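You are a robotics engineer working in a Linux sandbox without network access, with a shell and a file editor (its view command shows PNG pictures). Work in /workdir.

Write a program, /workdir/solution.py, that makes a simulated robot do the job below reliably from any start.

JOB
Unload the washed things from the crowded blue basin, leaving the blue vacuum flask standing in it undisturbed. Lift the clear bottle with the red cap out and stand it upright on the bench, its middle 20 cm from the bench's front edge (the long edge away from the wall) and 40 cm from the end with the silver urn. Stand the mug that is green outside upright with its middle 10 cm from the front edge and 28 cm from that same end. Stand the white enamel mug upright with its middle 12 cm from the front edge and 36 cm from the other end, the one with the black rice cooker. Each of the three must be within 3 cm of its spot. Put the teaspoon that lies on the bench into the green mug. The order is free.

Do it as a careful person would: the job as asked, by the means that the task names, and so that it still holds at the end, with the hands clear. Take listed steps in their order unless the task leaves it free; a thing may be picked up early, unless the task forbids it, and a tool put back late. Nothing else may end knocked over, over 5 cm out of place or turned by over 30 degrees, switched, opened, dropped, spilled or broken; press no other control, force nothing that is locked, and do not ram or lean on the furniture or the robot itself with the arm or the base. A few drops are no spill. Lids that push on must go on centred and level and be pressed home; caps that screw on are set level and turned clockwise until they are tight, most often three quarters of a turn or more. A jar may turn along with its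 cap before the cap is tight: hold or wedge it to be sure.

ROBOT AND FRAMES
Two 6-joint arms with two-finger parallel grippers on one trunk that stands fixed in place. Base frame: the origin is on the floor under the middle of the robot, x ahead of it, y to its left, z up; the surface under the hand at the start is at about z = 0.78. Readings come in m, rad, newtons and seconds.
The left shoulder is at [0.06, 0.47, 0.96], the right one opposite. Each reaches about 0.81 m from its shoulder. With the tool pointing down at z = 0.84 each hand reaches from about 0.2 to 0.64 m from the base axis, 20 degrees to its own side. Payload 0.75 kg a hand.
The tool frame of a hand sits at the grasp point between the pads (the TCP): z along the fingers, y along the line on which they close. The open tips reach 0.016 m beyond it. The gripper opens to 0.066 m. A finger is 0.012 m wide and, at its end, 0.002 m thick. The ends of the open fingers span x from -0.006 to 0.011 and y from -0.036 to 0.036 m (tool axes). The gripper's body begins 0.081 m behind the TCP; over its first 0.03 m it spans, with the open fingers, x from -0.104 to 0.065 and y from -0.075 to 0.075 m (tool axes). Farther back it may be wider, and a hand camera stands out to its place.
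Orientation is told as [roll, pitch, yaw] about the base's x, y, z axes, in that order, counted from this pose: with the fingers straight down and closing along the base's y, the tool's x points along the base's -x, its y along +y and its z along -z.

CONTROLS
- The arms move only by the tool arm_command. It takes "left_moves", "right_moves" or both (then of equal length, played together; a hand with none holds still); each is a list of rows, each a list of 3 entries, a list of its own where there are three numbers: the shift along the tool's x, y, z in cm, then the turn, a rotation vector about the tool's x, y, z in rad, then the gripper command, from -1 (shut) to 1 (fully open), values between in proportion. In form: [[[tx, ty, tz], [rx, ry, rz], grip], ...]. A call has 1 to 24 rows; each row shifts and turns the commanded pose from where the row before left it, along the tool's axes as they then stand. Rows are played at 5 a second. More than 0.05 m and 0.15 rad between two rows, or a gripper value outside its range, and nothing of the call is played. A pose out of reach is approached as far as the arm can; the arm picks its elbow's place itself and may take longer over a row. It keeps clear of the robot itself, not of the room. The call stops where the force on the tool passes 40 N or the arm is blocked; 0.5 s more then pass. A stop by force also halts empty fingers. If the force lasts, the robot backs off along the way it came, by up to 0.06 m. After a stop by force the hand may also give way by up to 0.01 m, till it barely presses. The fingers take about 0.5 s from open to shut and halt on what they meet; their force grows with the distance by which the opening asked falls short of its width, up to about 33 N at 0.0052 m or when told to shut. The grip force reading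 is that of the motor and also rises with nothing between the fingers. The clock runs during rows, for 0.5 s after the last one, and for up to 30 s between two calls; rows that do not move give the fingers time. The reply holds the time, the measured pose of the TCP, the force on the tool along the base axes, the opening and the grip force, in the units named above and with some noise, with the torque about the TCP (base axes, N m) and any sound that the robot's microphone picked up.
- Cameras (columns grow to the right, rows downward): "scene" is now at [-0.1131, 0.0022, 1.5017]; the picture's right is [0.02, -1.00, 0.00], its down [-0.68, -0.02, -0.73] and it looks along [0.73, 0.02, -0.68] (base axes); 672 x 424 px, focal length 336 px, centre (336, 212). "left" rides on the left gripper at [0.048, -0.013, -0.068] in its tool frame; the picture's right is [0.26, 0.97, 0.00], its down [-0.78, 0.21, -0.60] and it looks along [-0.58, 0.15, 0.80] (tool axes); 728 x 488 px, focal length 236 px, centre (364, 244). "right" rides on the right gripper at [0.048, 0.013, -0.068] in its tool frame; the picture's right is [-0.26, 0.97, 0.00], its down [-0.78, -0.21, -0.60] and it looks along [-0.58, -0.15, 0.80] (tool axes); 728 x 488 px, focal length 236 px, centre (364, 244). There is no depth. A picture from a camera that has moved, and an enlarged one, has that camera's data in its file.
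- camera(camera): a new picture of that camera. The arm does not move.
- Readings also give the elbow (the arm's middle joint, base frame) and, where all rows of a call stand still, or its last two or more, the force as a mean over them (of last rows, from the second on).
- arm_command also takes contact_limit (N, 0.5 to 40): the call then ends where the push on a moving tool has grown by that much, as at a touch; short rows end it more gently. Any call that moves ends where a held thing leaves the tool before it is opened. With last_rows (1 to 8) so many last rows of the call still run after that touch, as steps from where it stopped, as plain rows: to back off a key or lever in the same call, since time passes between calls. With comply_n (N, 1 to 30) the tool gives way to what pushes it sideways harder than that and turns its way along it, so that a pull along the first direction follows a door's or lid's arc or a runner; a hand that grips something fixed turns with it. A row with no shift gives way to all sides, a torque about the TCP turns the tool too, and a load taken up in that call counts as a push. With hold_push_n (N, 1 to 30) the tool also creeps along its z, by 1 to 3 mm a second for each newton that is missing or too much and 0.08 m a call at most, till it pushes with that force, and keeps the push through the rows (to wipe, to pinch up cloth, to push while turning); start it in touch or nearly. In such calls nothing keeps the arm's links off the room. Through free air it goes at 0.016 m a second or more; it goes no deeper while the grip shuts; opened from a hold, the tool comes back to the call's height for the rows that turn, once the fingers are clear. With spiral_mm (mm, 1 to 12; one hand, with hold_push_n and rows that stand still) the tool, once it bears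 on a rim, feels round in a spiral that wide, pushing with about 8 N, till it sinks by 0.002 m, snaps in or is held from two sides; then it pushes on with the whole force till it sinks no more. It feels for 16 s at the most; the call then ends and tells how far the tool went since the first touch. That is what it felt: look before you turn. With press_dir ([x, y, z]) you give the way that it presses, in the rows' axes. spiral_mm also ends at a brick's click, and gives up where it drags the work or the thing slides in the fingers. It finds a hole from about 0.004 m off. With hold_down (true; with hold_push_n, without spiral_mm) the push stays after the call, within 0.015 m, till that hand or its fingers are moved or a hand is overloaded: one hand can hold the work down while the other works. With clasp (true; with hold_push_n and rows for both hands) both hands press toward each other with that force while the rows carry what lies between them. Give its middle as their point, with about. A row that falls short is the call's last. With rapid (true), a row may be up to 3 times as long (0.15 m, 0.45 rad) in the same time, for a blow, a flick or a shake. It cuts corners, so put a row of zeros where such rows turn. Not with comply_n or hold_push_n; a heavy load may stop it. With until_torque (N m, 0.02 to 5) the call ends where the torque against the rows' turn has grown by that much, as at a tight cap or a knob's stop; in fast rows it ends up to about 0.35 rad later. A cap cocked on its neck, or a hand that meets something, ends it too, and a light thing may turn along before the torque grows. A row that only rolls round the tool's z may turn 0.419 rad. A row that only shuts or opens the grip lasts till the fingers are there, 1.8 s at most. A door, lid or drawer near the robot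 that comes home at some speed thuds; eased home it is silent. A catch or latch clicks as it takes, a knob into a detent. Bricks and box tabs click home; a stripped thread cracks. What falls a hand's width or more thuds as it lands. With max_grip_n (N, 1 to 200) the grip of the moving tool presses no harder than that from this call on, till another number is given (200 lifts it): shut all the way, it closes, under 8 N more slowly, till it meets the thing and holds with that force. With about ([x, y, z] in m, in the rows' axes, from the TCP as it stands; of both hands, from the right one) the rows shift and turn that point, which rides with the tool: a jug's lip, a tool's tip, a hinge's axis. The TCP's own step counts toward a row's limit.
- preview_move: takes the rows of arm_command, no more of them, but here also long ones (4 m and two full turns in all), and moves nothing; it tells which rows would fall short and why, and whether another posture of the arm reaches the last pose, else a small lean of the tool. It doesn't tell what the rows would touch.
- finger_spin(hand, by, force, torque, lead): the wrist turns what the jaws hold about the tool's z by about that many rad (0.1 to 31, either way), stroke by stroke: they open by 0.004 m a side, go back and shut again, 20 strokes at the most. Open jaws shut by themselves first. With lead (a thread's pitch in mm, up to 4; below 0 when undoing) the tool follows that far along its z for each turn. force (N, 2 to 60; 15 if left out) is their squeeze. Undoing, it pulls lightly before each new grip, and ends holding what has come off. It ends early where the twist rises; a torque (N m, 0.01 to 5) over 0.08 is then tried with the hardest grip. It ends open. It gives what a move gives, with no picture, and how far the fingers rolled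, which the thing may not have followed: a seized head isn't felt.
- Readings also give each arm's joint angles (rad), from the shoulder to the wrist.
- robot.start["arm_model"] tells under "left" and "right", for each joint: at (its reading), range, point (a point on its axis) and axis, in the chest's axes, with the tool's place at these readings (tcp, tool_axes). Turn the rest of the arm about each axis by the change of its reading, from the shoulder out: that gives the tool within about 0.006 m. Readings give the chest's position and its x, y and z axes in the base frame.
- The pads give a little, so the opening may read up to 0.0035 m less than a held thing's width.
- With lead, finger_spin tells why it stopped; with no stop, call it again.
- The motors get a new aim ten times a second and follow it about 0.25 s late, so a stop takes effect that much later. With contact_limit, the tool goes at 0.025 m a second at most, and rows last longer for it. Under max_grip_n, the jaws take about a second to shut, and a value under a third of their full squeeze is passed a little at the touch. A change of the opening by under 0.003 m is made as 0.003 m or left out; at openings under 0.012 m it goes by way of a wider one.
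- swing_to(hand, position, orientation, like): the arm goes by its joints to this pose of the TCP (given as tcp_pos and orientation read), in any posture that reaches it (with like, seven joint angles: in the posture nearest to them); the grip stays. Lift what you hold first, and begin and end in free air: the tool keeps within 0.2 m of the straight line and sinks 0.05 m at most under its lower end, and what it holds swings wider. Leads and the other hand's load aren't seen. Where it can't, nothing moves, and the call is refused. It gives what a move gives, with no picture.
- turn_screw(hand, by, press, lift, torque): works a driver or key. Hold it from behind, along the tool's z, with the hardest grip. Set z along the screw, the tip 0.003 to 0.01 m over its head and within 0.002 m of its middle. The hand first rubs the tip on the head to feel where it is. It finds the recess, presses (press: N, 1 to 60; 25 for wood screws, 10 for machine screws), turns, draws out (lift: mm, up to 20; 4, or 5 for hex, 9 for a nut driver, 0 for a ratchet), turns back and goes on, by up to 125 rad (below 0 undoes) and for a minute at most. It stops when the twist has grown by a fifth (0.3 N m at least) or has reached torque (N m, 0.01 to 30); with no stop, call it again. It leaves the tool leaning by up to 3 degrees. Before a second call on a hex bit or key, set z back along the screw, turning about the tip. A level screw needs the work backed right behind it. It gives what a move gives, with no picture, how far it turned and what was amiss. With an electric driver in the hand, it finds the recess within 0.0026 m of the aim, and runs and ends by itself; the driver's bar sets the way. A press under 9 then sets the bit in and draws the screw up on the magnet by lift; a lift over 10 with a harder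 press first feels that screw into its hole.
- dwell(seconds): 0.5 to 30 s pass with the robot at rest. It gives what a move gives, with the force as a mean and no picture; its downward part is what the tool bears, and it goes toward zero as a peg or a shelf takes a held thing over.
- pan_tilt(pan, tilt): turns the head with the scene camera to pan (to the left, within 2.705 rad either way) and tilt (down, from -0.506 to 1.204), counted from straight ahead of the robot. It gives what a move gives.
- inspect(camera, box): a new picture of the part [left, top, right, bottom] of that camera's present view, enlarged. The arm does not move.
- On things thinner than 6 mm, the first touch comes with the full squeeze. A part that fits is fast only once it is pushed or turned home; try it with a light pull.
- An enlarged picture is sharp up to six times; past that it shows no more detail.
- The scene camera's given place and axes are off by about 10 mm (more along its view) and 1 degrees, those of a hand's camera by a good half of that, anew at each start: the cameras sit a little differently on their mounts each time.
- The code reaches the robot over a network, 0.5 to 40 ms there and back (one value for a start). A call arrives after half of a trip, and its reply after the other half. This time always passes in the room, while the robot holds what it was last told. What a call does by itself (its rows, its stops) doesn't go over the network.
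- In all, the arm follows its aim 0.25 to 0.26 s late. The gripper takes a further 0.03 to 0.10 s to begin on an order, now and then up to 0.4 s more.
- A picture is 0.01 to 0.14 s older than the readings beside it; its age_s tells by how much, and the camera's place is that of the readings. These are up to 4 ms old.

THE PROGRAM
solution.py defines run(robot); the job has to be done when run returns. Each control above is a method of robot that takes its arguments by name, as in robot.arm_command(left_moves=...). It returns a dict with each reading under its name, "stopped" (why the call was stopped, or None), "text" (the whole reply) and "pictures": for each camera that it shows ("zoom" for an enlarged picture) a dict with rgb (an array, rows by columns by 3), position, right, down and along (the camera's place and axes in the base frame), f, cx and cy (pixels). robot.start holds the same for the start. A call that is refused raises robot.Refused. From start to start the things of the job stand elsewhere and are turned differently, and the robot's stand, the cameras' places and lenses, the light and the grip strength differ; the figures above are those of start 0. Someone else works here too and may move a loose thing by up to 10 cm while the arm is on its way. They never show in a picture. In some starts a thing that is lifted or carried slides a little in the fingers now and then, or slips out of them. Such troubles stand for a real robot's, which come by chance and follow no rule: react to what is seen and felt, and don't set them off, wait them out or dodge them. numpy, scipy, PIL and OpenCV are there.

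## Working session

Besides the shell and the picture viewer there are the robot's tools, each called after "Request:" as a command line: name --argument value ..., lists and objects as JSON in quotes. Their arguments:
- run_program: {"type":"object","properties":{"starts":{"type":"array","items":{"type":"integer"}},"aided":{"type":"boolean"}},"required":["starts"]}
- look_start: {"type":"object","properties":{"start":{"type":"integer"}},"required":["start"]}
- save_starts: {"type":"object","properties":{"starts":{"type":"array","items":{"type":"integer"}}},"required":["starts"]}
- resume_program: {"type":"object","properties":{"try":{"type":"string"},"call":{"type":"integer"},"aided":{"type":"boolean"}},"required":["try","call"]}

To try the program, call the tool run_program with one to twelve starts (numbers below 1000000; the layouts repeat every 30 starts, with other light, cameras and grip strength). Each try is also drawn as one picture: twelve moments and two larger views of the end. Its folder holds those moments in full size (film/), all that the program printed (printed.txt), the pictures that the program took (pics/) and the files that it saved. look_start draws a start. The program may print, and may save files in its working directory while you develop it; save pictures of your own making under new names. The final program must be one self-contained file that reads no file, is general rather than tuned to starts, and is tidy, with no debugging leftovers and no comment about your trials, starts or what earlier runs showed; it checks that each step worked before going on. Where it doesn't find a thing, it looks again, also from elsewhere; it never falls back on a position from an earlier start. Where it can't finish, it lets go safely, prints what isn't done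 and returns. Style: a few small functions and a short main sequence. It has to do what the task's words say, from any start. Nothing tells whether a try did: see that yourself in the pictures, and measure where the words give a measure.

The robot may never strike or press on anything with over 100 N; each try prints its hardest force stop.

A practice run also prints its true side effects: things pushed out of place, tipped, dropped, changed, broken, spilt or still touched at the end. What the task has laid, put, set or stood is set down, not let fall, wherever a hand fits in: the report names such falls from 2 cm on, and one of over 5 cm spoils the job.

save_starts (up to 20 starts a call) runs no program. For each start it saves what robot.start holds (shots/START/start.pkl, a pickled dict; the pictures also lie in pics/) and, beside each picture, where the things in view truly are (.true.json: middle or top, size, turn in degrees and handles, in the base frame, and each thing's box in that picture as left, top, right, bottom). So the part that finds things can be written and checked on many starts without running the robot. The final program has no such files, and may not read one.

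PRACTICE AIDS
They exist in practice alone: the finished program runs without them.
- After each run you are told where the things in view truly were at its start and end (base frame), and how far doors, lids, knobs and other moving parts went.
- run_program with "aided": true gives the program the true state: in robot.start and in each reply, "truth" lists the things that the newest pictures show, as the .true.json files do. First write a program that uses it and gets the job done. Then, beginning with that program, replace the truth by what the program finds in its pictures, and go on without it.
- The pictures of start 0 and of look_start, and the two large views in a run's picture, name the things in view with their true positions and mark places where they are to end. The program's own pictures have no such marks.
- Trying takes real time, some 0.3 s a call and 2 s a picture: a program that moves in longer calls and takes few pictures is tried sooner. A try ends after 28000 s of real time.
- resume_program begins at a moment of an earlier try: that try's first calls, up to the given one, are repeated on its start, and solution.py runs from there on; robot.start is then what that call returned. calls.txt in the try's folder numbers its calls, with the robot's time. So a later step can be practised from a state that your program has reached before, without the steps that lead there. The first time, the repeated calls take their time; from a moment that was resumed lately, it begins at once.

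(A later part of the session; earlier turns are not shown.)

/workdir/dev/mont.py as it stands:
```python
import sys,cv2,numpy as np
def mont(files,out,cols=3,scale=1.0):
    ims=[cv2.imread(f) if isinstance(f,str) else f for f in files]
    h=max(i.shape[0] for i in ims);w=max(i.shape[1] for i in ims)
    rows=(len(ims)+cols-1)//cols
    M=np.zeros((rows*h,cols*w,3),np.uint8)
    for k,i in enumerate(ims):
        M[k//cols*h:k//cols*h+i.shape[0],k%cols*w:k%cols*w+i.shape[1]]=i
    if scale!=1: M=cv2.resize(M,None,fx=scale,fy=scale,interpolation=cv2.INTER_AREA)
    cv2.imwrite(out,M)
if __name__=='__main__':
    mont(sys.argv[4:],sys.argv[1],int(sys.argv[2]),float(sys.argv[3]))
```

```bash
cd /workdir && ls -la . src dev runs | head -120
```

```text
.:
total 48
drwxr-xr-x  8 agent agent  4096 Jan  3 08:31 .
drwxr-xr-x 22 root  root   4096 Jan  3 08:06 ..
drwxr-xr-x  2 agent agent  4096 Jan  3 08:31 dev
drwxr-xr-x  2 agent agent  4096 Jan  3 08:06 pics
drwxr-xr-x 15 agent agent  4096 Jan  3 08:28 runs
drwxr-xr-x 42 agent agent  4096 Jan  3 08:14 shots
-rw-r--r--  1 agent agent 11866 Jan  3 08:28 solution.py
drwxr-xr-x  2 agent agent  4096 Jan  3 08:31 src
drwxr-xr-x  3 agent agent  4096 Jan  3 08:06 start0

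dev:
total 80
drwxr-xr-x 2 agent agent 4096 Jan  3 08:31 .
drwxr-xr-x 8 agent agent 4096 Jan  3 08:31 ..
-rw-r--r-- 1 agent agent 3426 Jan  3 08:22 exp1.py
-rw-r--r-- 1 agent agent 1913 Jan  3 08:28 exp2.py
-rw-r--r-- 1 agent agent 1284 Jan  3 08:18 gripshape.py
-rw-r--r-- 1 agent agent 2906 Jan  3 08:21 kin0.py
-rw-r--r-- 1 agent agent  888 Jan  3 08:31 load.py
-rw-r--r-- 1 agent agent  582 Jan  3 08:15 mont.py
-rw-r--r-- 1 agent agent 3401 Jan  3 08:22 mot0.py
-rw-r--r-- 1 agent agent 1062 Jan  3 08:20 ortho.py
-rw-r--r-- 1 agent agent 1630 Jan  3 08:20 prof.py
-rw-r--r-- 1 agent agent  361 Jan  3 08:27 showlog.py
-rw-r--r-- 1 agent agent  941 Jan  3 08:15 summ.py
-rw-r--r-- 1 agent agent  623 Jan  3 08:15 summ2.py
-rw-r--r-- 1 agent agent 1393 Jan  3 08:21 t_cal.py
-rw-r--r-- 1 agent agent 1213 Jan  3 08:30 t_fric.py
-rw-r--r-- 1 agent agent 1172 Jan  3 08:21 t_plan.py
-rw-r--r-- 1 agent agent 1532 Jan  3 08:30 t_tip.py
-rw-r--r-- 1 agent agent 1426 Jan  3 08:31 t_vis.py
-rw-r--r-- 1 agent agent 3646 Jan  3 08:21 vis0.py

runs:
total 60
drwxr-xr-x 15 agent agent 4096 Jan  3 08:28 .
drwxr-xr-x  8 agent agent 4096 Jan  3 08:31 ..
drwxr-xr-x  4 agent agent 4096 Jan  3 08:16 003_start0
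drwxr-xr-x  4 agent agent 4096 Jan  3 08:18 004_start0
drwxr-xr-x  4 agent agent 4096 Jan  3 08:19 005_start0
drwxr-xr-x  4 agent agent 4096 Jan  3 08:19 005_start1
drwxr-xr-x  4 agent agent 4096 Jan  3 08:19 005_start11
drwxr-xr-x  4 agent agent 4096 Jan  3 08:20 005_start2
drwxr-xr-x  4 agent agent 4096 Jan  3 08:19 005_start7
drwxr-xr-x  4 agent agent 4096 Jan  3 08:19 005_start9
drwxr-xr-x  4 agent agent 4096 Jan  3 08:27 006_start0
drwxr-xr-x  4 agent agent 4096 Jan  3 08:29 007_start13
drwxr-xr-x  4 agent agent 4096 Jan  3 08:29 007_start20
drwxr-xr-x  4 agent agent 4096 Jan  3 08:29 007_start3
drwxr-xr-x  4 agent agent 4096 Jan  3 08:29 007_start7

src:
total 32
drwxr-xr-x 2 agent agent 4096 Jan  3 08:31 .
drwxr-xr-x 8 agent agent 4096 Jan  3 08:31 ..
-rw-r--r-- 1 agent agent 2191 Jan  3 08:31 1_geom.py
-rw-r--r-- 1 agent agent 7687 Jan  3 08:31 2_vision.py
-rw-r--r-- 1 agent agent 9619 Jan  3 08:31 3_things.py
```

```bash
cd /workdir && cat src/1_geom.py src/2_vision.py
```

```text
"""Unload the bottle and the two mugs from the basin and put the teaspoon into the green mug.

Poses are 4 x 4 matrices in the base frame, in metres; most functions also take stacks of them.
"""
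from collections import namedtuple
from itertools import product

import cv2
import numpy as np
from scipy.ndimage import gaussian_filter, gaussian_filter1d
from scipy.optimize import least_squares
from scipy.signal import find_peaks
from scipy.spatial.transform import Rotation

BENCH_Z, BENCH_LENGTH, BENCH_DEPTH = 0.78, 1.30, 0.62
BASIN_CORE = np.array([0.072, 0.092])  # half sides of the rectangle that the walls run round
BASIN_HEIGHT, BASIN_FLOOR = 0.15, 0.004
SIDE = {"left": 1, "right": -1}
PADS = np.array([0.0025, 0, 0.008])  # middle of the finger pads in the tool frame
UP = np.array([0, 0, 1.0])


class Trouble(Exception):
    """A step did not work out."""


# ---------------------------------------------------------------- geometry

def length(vectors):
    return np.linalg.norm(vectors, axis=-1)


def grid(*ranges):
    return np.array(list(product(*ranges)), float)


def shift(vector):
    pose = np.tile(np.eye(4), np.shape(vector)[:-1] + (1, 1))
    pose[..., :3, 3] = vector
    return pose


def turn(axis, angle=1.0):
    """Rotation about the axis "x", "y" or "z", or by a rotation vector."""
    vector = np.multiply.outer(angle, np.eye(3)["xyz".index(axis)] if isinstance(axis, str) else axis)
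    pose = shift(0 * vector)
    pose[..., :3, :3] = Rotation.from_rotvec(vector).as_matrix()
    return pose


def carry(pose, points):
    """Points given in the frame of a pose, as seen from outside it."""
    return points @ np.swapaxes(pose[..., :3, :3], -1, -2) + pose[..., None, :3, 3]


def fan(angles):
    return np.stack([np.cos(angles), np.sin(angles)], -1)


def ring(radius, z, count=24):
    return np.column_stack([radius * fan(np.arange(count) * 2 * np.pi / count), np.full(count, z)])


def pointing(yaw=0.0, tilt=0.0, lean=0.0, roll=0.0):
    """Tool pose with the pads at the origin, fingers down; tilt swings them forward, lean to the left."""
    return turn("z", yaw) @ turn("x", lean) @ turn("y", np.pi - tilt) @ turn("z", roll) @ shift(-PADS)


# ---------------------------------------------------------------- seeing

class View:
    """A picture, balanced to the room's own beige, with the pose of its camera."""

    def __init__(self, picture, beige=1.0, offset=0.0, twist=(0.0, 0.0, 0.0)):
        self.rgb = (picture["rgb"] / beige + 6).astype(np.float32)
        self.origin = picture["position"] + offset
        self.axes = turn(twist)[:3, :3] @ np.column_stack([picture[k] for k in ("right", "down", "along")])
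        self.focal = picture["f"]
        self.centre = np.array([picture["cx"], picture["cy"]]) - 0.5
        r, g, b = cv2.split(cv2.GaussianBlur(self.rgb, (0, 0), 0.7))
        self.grey = (r + g + b) / np.percentile(r + g + b, 90)
        self.red = r > 1.9 * np.maximum(g, b)
        self.green = g > 1.3 * np.maximum(r, b)
        self.blue = (b > 1.7 * r) & (b > 1.3 * g)
        self.dark = (self.grey < 0.52) & ~self.blue & ~self.green & ~self.red
        self.white = (self.grey > 0.52) & (b > 1.08 * r) & (b < 1.6 * r) & ~self.green

    def project(self, points):
        local = (points - self.origin) @ self.axes
        return self.centre + self.focal * local[..., :2] / np.maximum(local[..., 2:], 1e-3)

    def on_level(self, pixels, z):
        """Where the rays through these pixels reach the height z."""
        rays = (pixels - self.centre) / self.focal @ self.axes[:, :2].T + self.axes[:, 2]
        return self.origin + rays * (z - self.origin[2]) / rays[..., 2:]

    def sample(self, image, points):
        """Values of an image of this view at points of the room."""
        pixels = self.project(points).astype(np.float32).reshape(len(points), -1, 2)
        values = cv2.remap(np.float32(image), pixels, None, cv2.INTER_LINEAR, borderMode=cv2.BORDER_REPLICATE)
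        return values.reshape(points.shape[:-1] + image.shape[2:])


def beige_of(picture):
    """Colour of the wall or the bench, which fill the brighter part of the picture."""
    pixels = picture["rgb"].reshape(-1, 3).astype(float)
    colour = np.median(pixels[pixels.sum(1) > np.percentile(pixels.sum(1), 70)], axis=0)
    return colour / colour.mean()


def blobs(mask, least=30):
    """Pixels of each patch of a mask, the largest first."""
    mask = cv2.morphologyEx(np.uint8(mask), cv2.MORPH_OPEN, cv2.getStructuringElement(cv2.MORPH_CROSS, (3, 3)))
    _, labels, stats, _ = cv2.connectedComponentsWithStats(mask)
    order = 1 + np.argsort(-stats[1:, cv2.CC_STAT_AREA])
    return [np.argwhere(labels == k)[:, ::-1] for k in order if stats[k, cv2.CC_STAT_AREA] >= least]


def patch(middle, half, step):
    """A level square of points."""
    ticks = np.arange(-round(half / step), round(half / step) + 1) * step
    x, y = np.meshgrid(ticks, ticks, indexing="ij")
    return middle + np.stack([x, y, 0 * x], -1)


def fit_outline(view, model, guess, parts):
    """Fit model(parameters), a list of point sets, to the extents of blobs; parts are (pixels, directions)."""
    extents = [(pixels @ ways.T).max(0) + 0.3 for pixels, ways in parts]

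    def misfit(parameters):
        return np.concatenate([(view.project(points) @ ways.T).max(0) - extent
                               for points, (_, ways), extent in zip(model(parameters), parts, extents)])

    fit = least_squares(misfit, guess, x_scale=0.01, loss="soft_l1", max_nfev=60)
    return fit.x, np.abs(fit.fun).mean()


def bench_edge(view, axis, outside, inside, along):
    """Pixels of a straight edge of the bench top, searched from outside to inside along x or y."""
    across = np.linspace(outside, inside, int(abs(inside - outside) / 0.001))
    slopes = np.linspace(-0.1, 0.1, 81)
    points = np.full((len(slopes), len(across), len(along), 3), BENCH_Z)
    points[..., axis] = across[:, None] + slopes[:, None, None] * (along - along.mean())
    points[..., 1 - axis] = along
    rise = gaussian_filter1d(view.sample(view.grey, points), 1.5, axis=1, order=1)
    score = np.tanh(rise / 0.012).mean(2)
    place = find_peaks(score.max(0), height=0.8 * score.max())[0][-1]
    slope = score[:, place].argmax()
    near = slice(max(place - 4, 0), place + 5)
    weight = np.maximum(rise[slope, near], 0)[..., None] ** 2 + 1e-12
    found = (points[slope, near] * weight).sum(0) / weight.sum(0)
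    return view.project(found[rise[slope, place] > 0.004])


def fit_bench(picture):
    """The middle of the bench's front edge, and the camera's offset and twist that square up the top."""
    view, half = View(picture), BENCH_LENGTH / 2
    front = bench_edge(view, 0, 0.15, 0.5, np.linspace(-0.5, 0.5, 60))
    x = view.on_level(front, BENCH_Z)[:, 0].mean()
    left = bench_edge(view, 1, 0.85, 0.4, x + np.linspace(0.02, 0.45, 50))
    y = view.on_level(left, BENCH_Z)[:, 1].mean() - half
    right = bench_edge(view, 1, y - half - 0.08, y - half + 0.07, x + np.linspace(0.02, 0.47, 70))
    back = bench_edge(view, 0, x + BENCH_DEPTH + 0.08, x + BENCH_DEPTH - 0.07, y + np.linspace(-0.33, 0.33, 50))
    edges = [(front, 0, 0), (back, 0, BENCH_DEPTH), (left, 1, half), (right, 1, -half)]

    def bench(p):
        return shift([p[4], p[5], BENCH_Z]) @ turn("z", p[6])

    def misfit(p):
        view.origin, view.axes = picture["position"] + p[0] * UP, turn(p[1:4])[:3, :3] @ axes
        gaps = [carry(np.linalg.inv(bench(p)), view.on_level(pixels, BENCH_Z))[:, axis] - place
                for pixels, axis, place in edges]
        return np.concatenate([np.concatenate(gaps) / 0.002, p[:1] / 0.012, p[1:4] / 0.02, p[6:] / 0.005])

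    axes = view.axes
    fit = least_squares(misfit, [0, 0, 0, 0, x, y, 0], loss="soft_l1", x_scale=0.01)
    if np.abs(fit.fun).mean() > 0.6:
        raise Trouble("the bench's edges are not clear in the picture")
    return bench(fit.x), fit.x[0] * UP, fit.x[1:4]


def fit_fingertips(view, tool):
    """How far a hand camera sits from its stated place, in tool axes, from the open fingertips."""
    fingers = np.concatenate(blobs(view.dark, 5000))
    tips, parts = [], []
    for side in (1, -1):
        tips.append(grid((-0.002, 0.007), (side * 0.033, side * 0.0345), (0.016,)))
        tip, root = view.project(carry(tool, np.array([tips[-1].mean(0), [0, side * 0.045, -0.02]])))
        ways = fan(np.arctan2(*(tip - root)[::-1]) + np.linspace(-0.8, 0.8, 9))
        parts.append((fingers[length(fingers - tip) < 65], ways))
    offset, error = fit_outline(view, lambda p: [carry(tool, tip - p) for tip in tips], np.zeros(3), parts)
    if error > 1.2:
        raise Trouble("the fingertips are not clear in the picture")
    return offset


def find_basin(view):
    lip = ring(0.088, 0, 48) + np.column_stack([np.sign(ring(1, 0, 48)[:, :2]) * BASIN_CORE, np.zeros(48)])
    lip = np.concatenate([lip * 0.985 + BASIN_HEIGHT * UP, lip + (BASIN_HEIGHT - 0.009) * UP])
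    ways = fan(np.linspace(-np.pi - 0.5, 0.5, 40))

    def basin(p):
        return shift([p[0], p[1], BENCH_Z]) @ turn("z", p[2])

    for pixels in blobs(view.blue, 2000):
        x, y, _ = view.on_level(pixels.mean(0), BENCH_Z + BASIN_HEIGHT)
        place, error = fit_outline(view, lambda p: [carry(basin(p), lip)], [x, y, 0], [(pixels, ways)])
        if error / view.focal < 0.004:
            return basin(place)
    raise Trouble("the basin is not in sight")


def find_flask(view, basin):
    """The flask's foot, from the black cup on top of it."""
    feet = patch(basin[:3, 3] + BASIN_FLOOR * UP, 0.11, 0.002).reshape(-1, 3)
    cup = np.concatenate([ring(0.034, 0.203), ring(0.028, 0.261), ring(0.015, 0.23)])
    score = view.sample(view.dark, feet[:, None] + cup).mean(1)
    if score.max() < 0.7:
        raise Trouble("the flask is not in sight")
    return feet[score > score.max() - 0.03].mean(0)
```

```bash
cd /workdir && cat src/3_things.py dev/load.py dev/t_vis.py
```

```text
# ---------------------------------------------------------------- the things of the job
#
# A thing's frame lies on what it stands on, with x toward a mug's handle or the spoon's bowl.
# find(view, near, half) looks within half of the point near and gives (score, pose); 1 is a sure find.
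# columns are upright cylinders (x, radius, top) that cover it.

Grips = namedtuple("Grips", "before after cost")  # tool poses in the thing's frame, open and shut


class Bottle:
    name = "bottle"
    columns = [(0, 0.031, 0.165), (0, 0.017, 0.21)]
    shape = np.concatenate([ring(0.031, z, 10) for z in (0, 0.05, 0.1, 0.15)])
    cap = np.concatenate([ring(0.0152, 0.1925), ring(0.0152, 0.21)])
    middle = np.zeros(3)
    opening, held_width = 0.066, (0.02, 0.036)
    standoffs = (0.07, 0.03, 0.0)

    def find(self, view, near, half, close=False):
        ways = fan(np.linspace(0, 2 * np.pi, 24, endpoint=False))
        best = 0, None

        def foot(p):
            return p if close else np.append(p[:2], near[2])

        for pixels in blobs(view.red, 80)[:6]:
            guess = view.on_level(pixels.mean(0), near[2] + 0.2) - 0.2 * UP
            place, error = fit_outline(view, lambda p: [foot(p) + self.cap], near if close else guess, [(pixels, ways)])
            hull = cv2.convexHull(np.float32(view.project(foot(place) + self.cap)))
            score = min(len(pixels) / (cv2.contourArea(hull) + 1), 1) - 8 * error / len(pixels) ** 0.5
            if np.abs(foot(place) - near).max() < half and score > best[0]:
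                best = score, shift(foot(place))
        return best

    def grips(self):
        yaw, tilt = np.radians(grid(range(0, 360, 10), range(40, 71, 5))).T
        tool = shift(0.2 * UP) @ pointing(yaw, tilt) @ shift(0.005 * UP)
        return Grips(tool, tool, 0.02 * np.abs(tilt - np.radians(55)))

    def way_in(self, tool):
        return tool[..., :3, 2]


class Mug:
    opening, held_width = 0.036, (0.0008, 0.014)
    standoffs = (0.07, 0.04)

    def __init__(self, name, colour, radius, height, handle, mouth):
        self.name, self.colour, self.radius, self.height, self.mouth = name, colour, radius, height, mouth
        self.columns = [(0, radius, height), (radius + handle / 2, handle / 2, height - 0.005)]
        bow = fan(np.linspace(-1.2, 1.4, 14)) * [handle - 0.005, 0.27 * height] + [radius, 0.6 * height]
        self.handle = np.insert(bow, 1, 0, axis=1)
        self.shape = np.concatenate([ring(radius, z, 12) for z in (0, height / 2, height)] + [self.handle[::3]])
        self.middle = np.array([handle / 4, 0, 0])  # halfway between the middles with and without the handle

    def find(self, view, near, half, close=False):
        light = np.log(view.rgb[..., 0])
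        best = 0, None
        for rise in (-0.008, 0, 0.008) if close else (0,):
            for guess in self.bright_discs(view, light, near + (self.height + rise) * UP, half):
                score, rim = self.fit_rim(view, light, guess, close)
                foot = rim - self.height * UP
                if score > best[0] and self.looks_green(view, foot) == (self.colour == "green"):
                    best = score, shift(foot) @ turn("z", self.handle_yaw(view, foot))
        return best

    def bright_discs(self, view, light, middle, half, step=0.002):
        """The likeliest places for the mouth: its white inside is ringed by a darker edge."""
        points = patch(middle, half + self.mouth, step)
        slope = np.stack(np.gradient(gaussian_filter(view.sample(light, points), 1)), -1)
        slope /= length(slope)[..., None] + 0.06
        spokes = patch(0, self.mouth + 2 * step, step)
        kernel = -spokes * np.exp(-((length(spokes) - self.mouth) / step) ** 2)[..., None]
        score = sum(cv2.filter2D(slope[..., k], -1, kernel[..., k], borderType=cv2.BORDER_CONSTANT) for k in (0, 1))
        peaks = score == cv2.dilate(score, np.ones((15, 15)))
        return points[peaks][np.argsort(-score[peaks])[:4]]

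    def fit_rim(self, view, light, guess, close):
        """The share of the mouth's edge that shows, and its centre; from close by also its height and slant."""
        spokes, radii = ring(1, 0, 72), self.mouth + np.linspace(-0.007, 0.007, 57)
        freedom = np.array([1, 1, 0.02, 0.1, 0.1] if close else [1, 1, 1e-4, 1e-3, 1e-3])

        def rim(p):
            return shift(guess + p[:3]) @ turn([p[3], p[4], 0])

        def misfit(p):
            local = carry(np.linalg.inv(rim(p)), np.vstack([view.origin, edge]))
            eye, rays = local[0], local[1:] - local[0]
            return np.append((length(eye - rays * eye[2] / rays[:, 2:]) - self.mouth) / 0.0005, p / freedom)

        place = np.zeros(5)
        for width in (0.006, 0.003):
            points = carry(rim(place), spokes[:, None] * radii[:, None])
            fall = -gaussian_filter1d(view.sample(light, points), 2, axis=1, order=1)
            fall *= np.exp(-((radii - self.mouth) / width) ** 2)
            edge = points[np.arange(len(spokes)), fall.argmax(1)][fall.max(1) > 0.025]
            fit = least_squares(misfit, place, loss="cauchy", x_scale=np.minimum(freedom, 0.01), max_nfev=20)
            place = fit.x
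        return np.sum(np.abs(fit.fun[:-5]) < 2.4) / len(spokes), guess + place[:3]

    def looks_green(self, view, foot):
        wall = foot + np.concatenate([ring(self.radius, self.height - depth) for depth in (0.006, 0.012, 0.02)])
        facing = (wall - foot)[:, :2] @ (view.origin - foot)[:2] > 0
        return view.sample(view.green, wall[facing]).mean() > 0.3

    def handle_yaw(self, view, foot):
        """Where the handle's colour shows; the parts that the cup would hide count half."""
        yaws = np.radians(np.arange(0, 360, 4))
        points = foot + carry(turn("z", yaws), self.handle)
        cup = np.zeros(view.grey.shape, np.uint8)
        outline = view.project(foot + np.concatenate([ring(self.radius + 0.002, z) for z in (0, self.height)]))
        cv2.fillConvexPoly(cup, cv2.convexHull(np.int32(outline)), 1)
        score = view.sample(np.where(cup, 0.3, getattr(view, self.colour)), points).mean(1)
        return yaws[gaussian_filter1d(score, 1.5, mode="wrap").argmax()]

    def grips(self):
        """Pinches of the wall, away from the handle. Shut fingers bring the wall in line with them."""
        angles = grid(range(40, 321, 10), range(-40, 41, 5), range(-14, 15, 7), (0, 180), (10, 16))
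        (around, tilt, lean, roll), depth = np.radians(angles[:, :4]).T, angles[:, 4] / 1000
        wall = turn("z", around) @ shift([self.mouth, 0, self.height] - depth[:, None] * UP)
        cost = 0.03 * tilt ** 2 + 0.1 * lean ** 2 + 0.016 - depth
        return Grips(wall @ pointing(np.pi / 2, tilt, lean, roll), wall @ pointing(np.pi / 2, tilt, 0, roll), cost)

    def way_in(self, tool):
        return -UP + 0 * tool[..., :3, 2]


class Spoon:
    name = "teaspoon"
    columns = [(x, 0.016, 0.014) for x in np.linspace(-0.056, 0.056, 5)]
    shape = grid(np.linspace(-0.07, 0.07, 8), (-0.008, 0.008), (0.007,))
    middle = np.zeros(3)
    opening, held_width = 0.03, (0.0015, 0.014)
    standoffs = (0.09, 0.05)
    way_in = Mug.way_in

    def find(self, view, near, half, close=False):
        _, rough = self.match(view, near, half, 0.002, np.radians(np.arange(0, 360, 6)))
        yaws = np.arctan2(rough[1, 0], rough[0, 0]) + np.radians(np.arange(-6, 7, 1.5))
        return self.match(view, rough[:3, 3], 0.008, 0.001, yaws)

    def match(self, view, near, half, step, yaws):
        """Lay the spoon's outline over what differs from the wood around it."""
        points = patch(near + 0.007 * UP, half + 0.09, step)
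        image = view.sample(view.rgb, points)
        wood = cv2.medianBlur(np.uint8(np.clip(image * 0.8, 1, 255)), int(0.03 / step) * 2 + 1) / 0.8
        odd = np.float32(np.clip((np.abs(np.log(image / wood)).max(2) - 0.08) / 0.2, 0, 1))
        odd = cv2.morphologyEx(odd, cv2.MORPH_CLOSE, np.ones((int(0.003 / step) * 2 + 1,) * 2))
        hidden = np.uint8(view.sample(view.blue | (view.grey < 0.3), points) > 0.1)
        odd[cv2.morphologyEx(hidden, cv2.MORPH_OPEN, np.ones((int(0.011 / step) * 2 + 1,) * 2)) > 0] = 0.3
        inside = np.abs(points - near)[..., :2].max(2) <= half + 1e-6
        best = -1, None
        for yaw in yaws:
            score = np.where(inside, cv2.filter2D(odd, -1, self.stencil(yaw, step)), -1)
            if score.max() > best[0]:
                best = score.max(), shift(points.reshape(-1, 3)[score.argmax()] - 0.007 * UP) @ turn("z", yaw)
        return best

    @staticmethod
    def stencil(yaw, step):
        x, y, _ = np.moveaxis(carry(turn("z", -yaw), patch(0, 0.084, step)), -1, 0)
        bowl = (np.hypot((x - 0.047) / 0.023, y / 0.0145) - 1) * 0.0145
        handle = np.maximum(np.abs(y) - np.interp(x, (-0.06, 0.02), (0.0045, 0.0025)), np.abs(x + 0.022) - 0.048)
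        outline = np.minimum(bowl, handle)
        parts = [(bowl < 0, 0.55), (handle < 0, 0.55), ((outline > 0.002) & (outline < 0.009), -1.1)]
        return sum(weight * part / part.sum() for part, weight in parts)

    def grips(self):
        """Pinches of the handle's edges."""
        tilt, lean, roll = np.radians(grid(range(-40, 46, 5), range(-24, 25, 6), (0, 180))).T
        tool = shift([-0.04, 0, 0.009]) @ pointing(0, tilt, lean, roll)
        return Grips(tool, tool, 0.01 * tilt ** 2 + 0.1 * lean ** 2)


BOTTLE, SPOON = Bottle(), Spoon()
GREEN_MUG = Mug("green mug", "green", radius=0.039, height=0.095, handle=0.038, mouth=0.0375)
ENAMEL_MUG = Mug("enamel mug", "white", radius=0.043, height=0.08, handle=0.032, mouth=0.04)


import glob,pickle,time,json,sys
_src=''.join(open(f).read() for f in sorted(glob.glob('/workdir/src/*.py')))
open('/tmp/sol.py','w').write(_src)
exec(compile(_src,'/tmp/sol.py','exec'))
from mont import mont
np.set_printoptions(precision=3,suppress=True,linewidth=200,legacy='1.25')
TN={'water bottle':BOTTLE,'mug':GREEN_MUG,'enamel mug':ENAMEL_MUG,'teaspoon':SPOON}
def true_pose(t):
    c=np.array(t['centre']); a=np.radians(t['yaw']); c[2]=t['foot_top_z'][0]
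    if 'mug' in t['name']: c=c-np.array([np.cos(a),np.sin(a),0])*(t['size'][0]-t['size'][1])/2
    return shift(c)@turn('z',a)
def yaw_of(T): return np.degrees(np.arctan2(T[1,0],T[0,0]))
def diff(A,B): return ((A-B)[:3,3]*1000).round(1), round((yaw_of(A)-yaw_of(B)+180)%360-180)
def tool_of(r,h):
    T=shift(r[h+'_tcp_pos']); T[:3,:3]=Rotation.from_euler('xyz',r[h+'_orientation']).as_matrix()@np.diag([-1.,1,-1]); return T
from load import *
for run in ['006_start0','007_start3','007_start7','007_start13','007_start20']:
    L=pickle.load(open(f'runs/{run}/log.pkl','rb')); cal={}
    for tag,h,r,p,tr in L:
        T={t['name']:t for t in tr}
        if tag=='wall':
            b=beige_of(p); cal[h]=(b,fit_fingertips(View(p,b),tool_of(r,h)))
        elif tag=='scene':
            bench,off,tw=fit_bench(p); sb=beige_of(p); t=T['urn tap lever']['centre']; d=np.array([t[0]-0.295,t[1]-0.45,0.78])-bench[:3,3]; off=off+d
            v=View(p,sb,off,tw); B=find_basin(v); tb=np.array(T['water bottle']['centre'])-[-0.055,0.085,0.109]
            print(run,'bench',d*1000,'basin',diff(B,shift(tb)),'flask',(find_flask(v,B)-tb-[0.055,-0.075,0.004])*1000); TS=T
        else:
            close=h!='zoom'
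            v=View(p,cal[h][0],tool_of(r,h)[:3,:3]@cal[h][1]) if close else View(p,sb,off,tw)
            names={'basin':['water bottle','mug','enamel mug'],'spoon':['teaspoon'],'spoon12':['teaspoon'],'spoon6':['teaspoon'],'en12':['enamel mug'],'en6':['enamel mug'],'g6':['mug'],'g0':['mug'],'try':['mug']}.get(tag,['water bottle'] if tag.startswith('cap') else [])
            for n in names:
                tp=true_pose(T.get(n,TS.get(n))); t0=time.time()
                s,P=TN[n].find(v,tp[:3,3]+[0.01,-0.01,0],0.05 if close else 0.25,close)
                print('   ',tag,n,round(s,2),P is not None and diff(P,tp),round(time.time()-t0,2))
```

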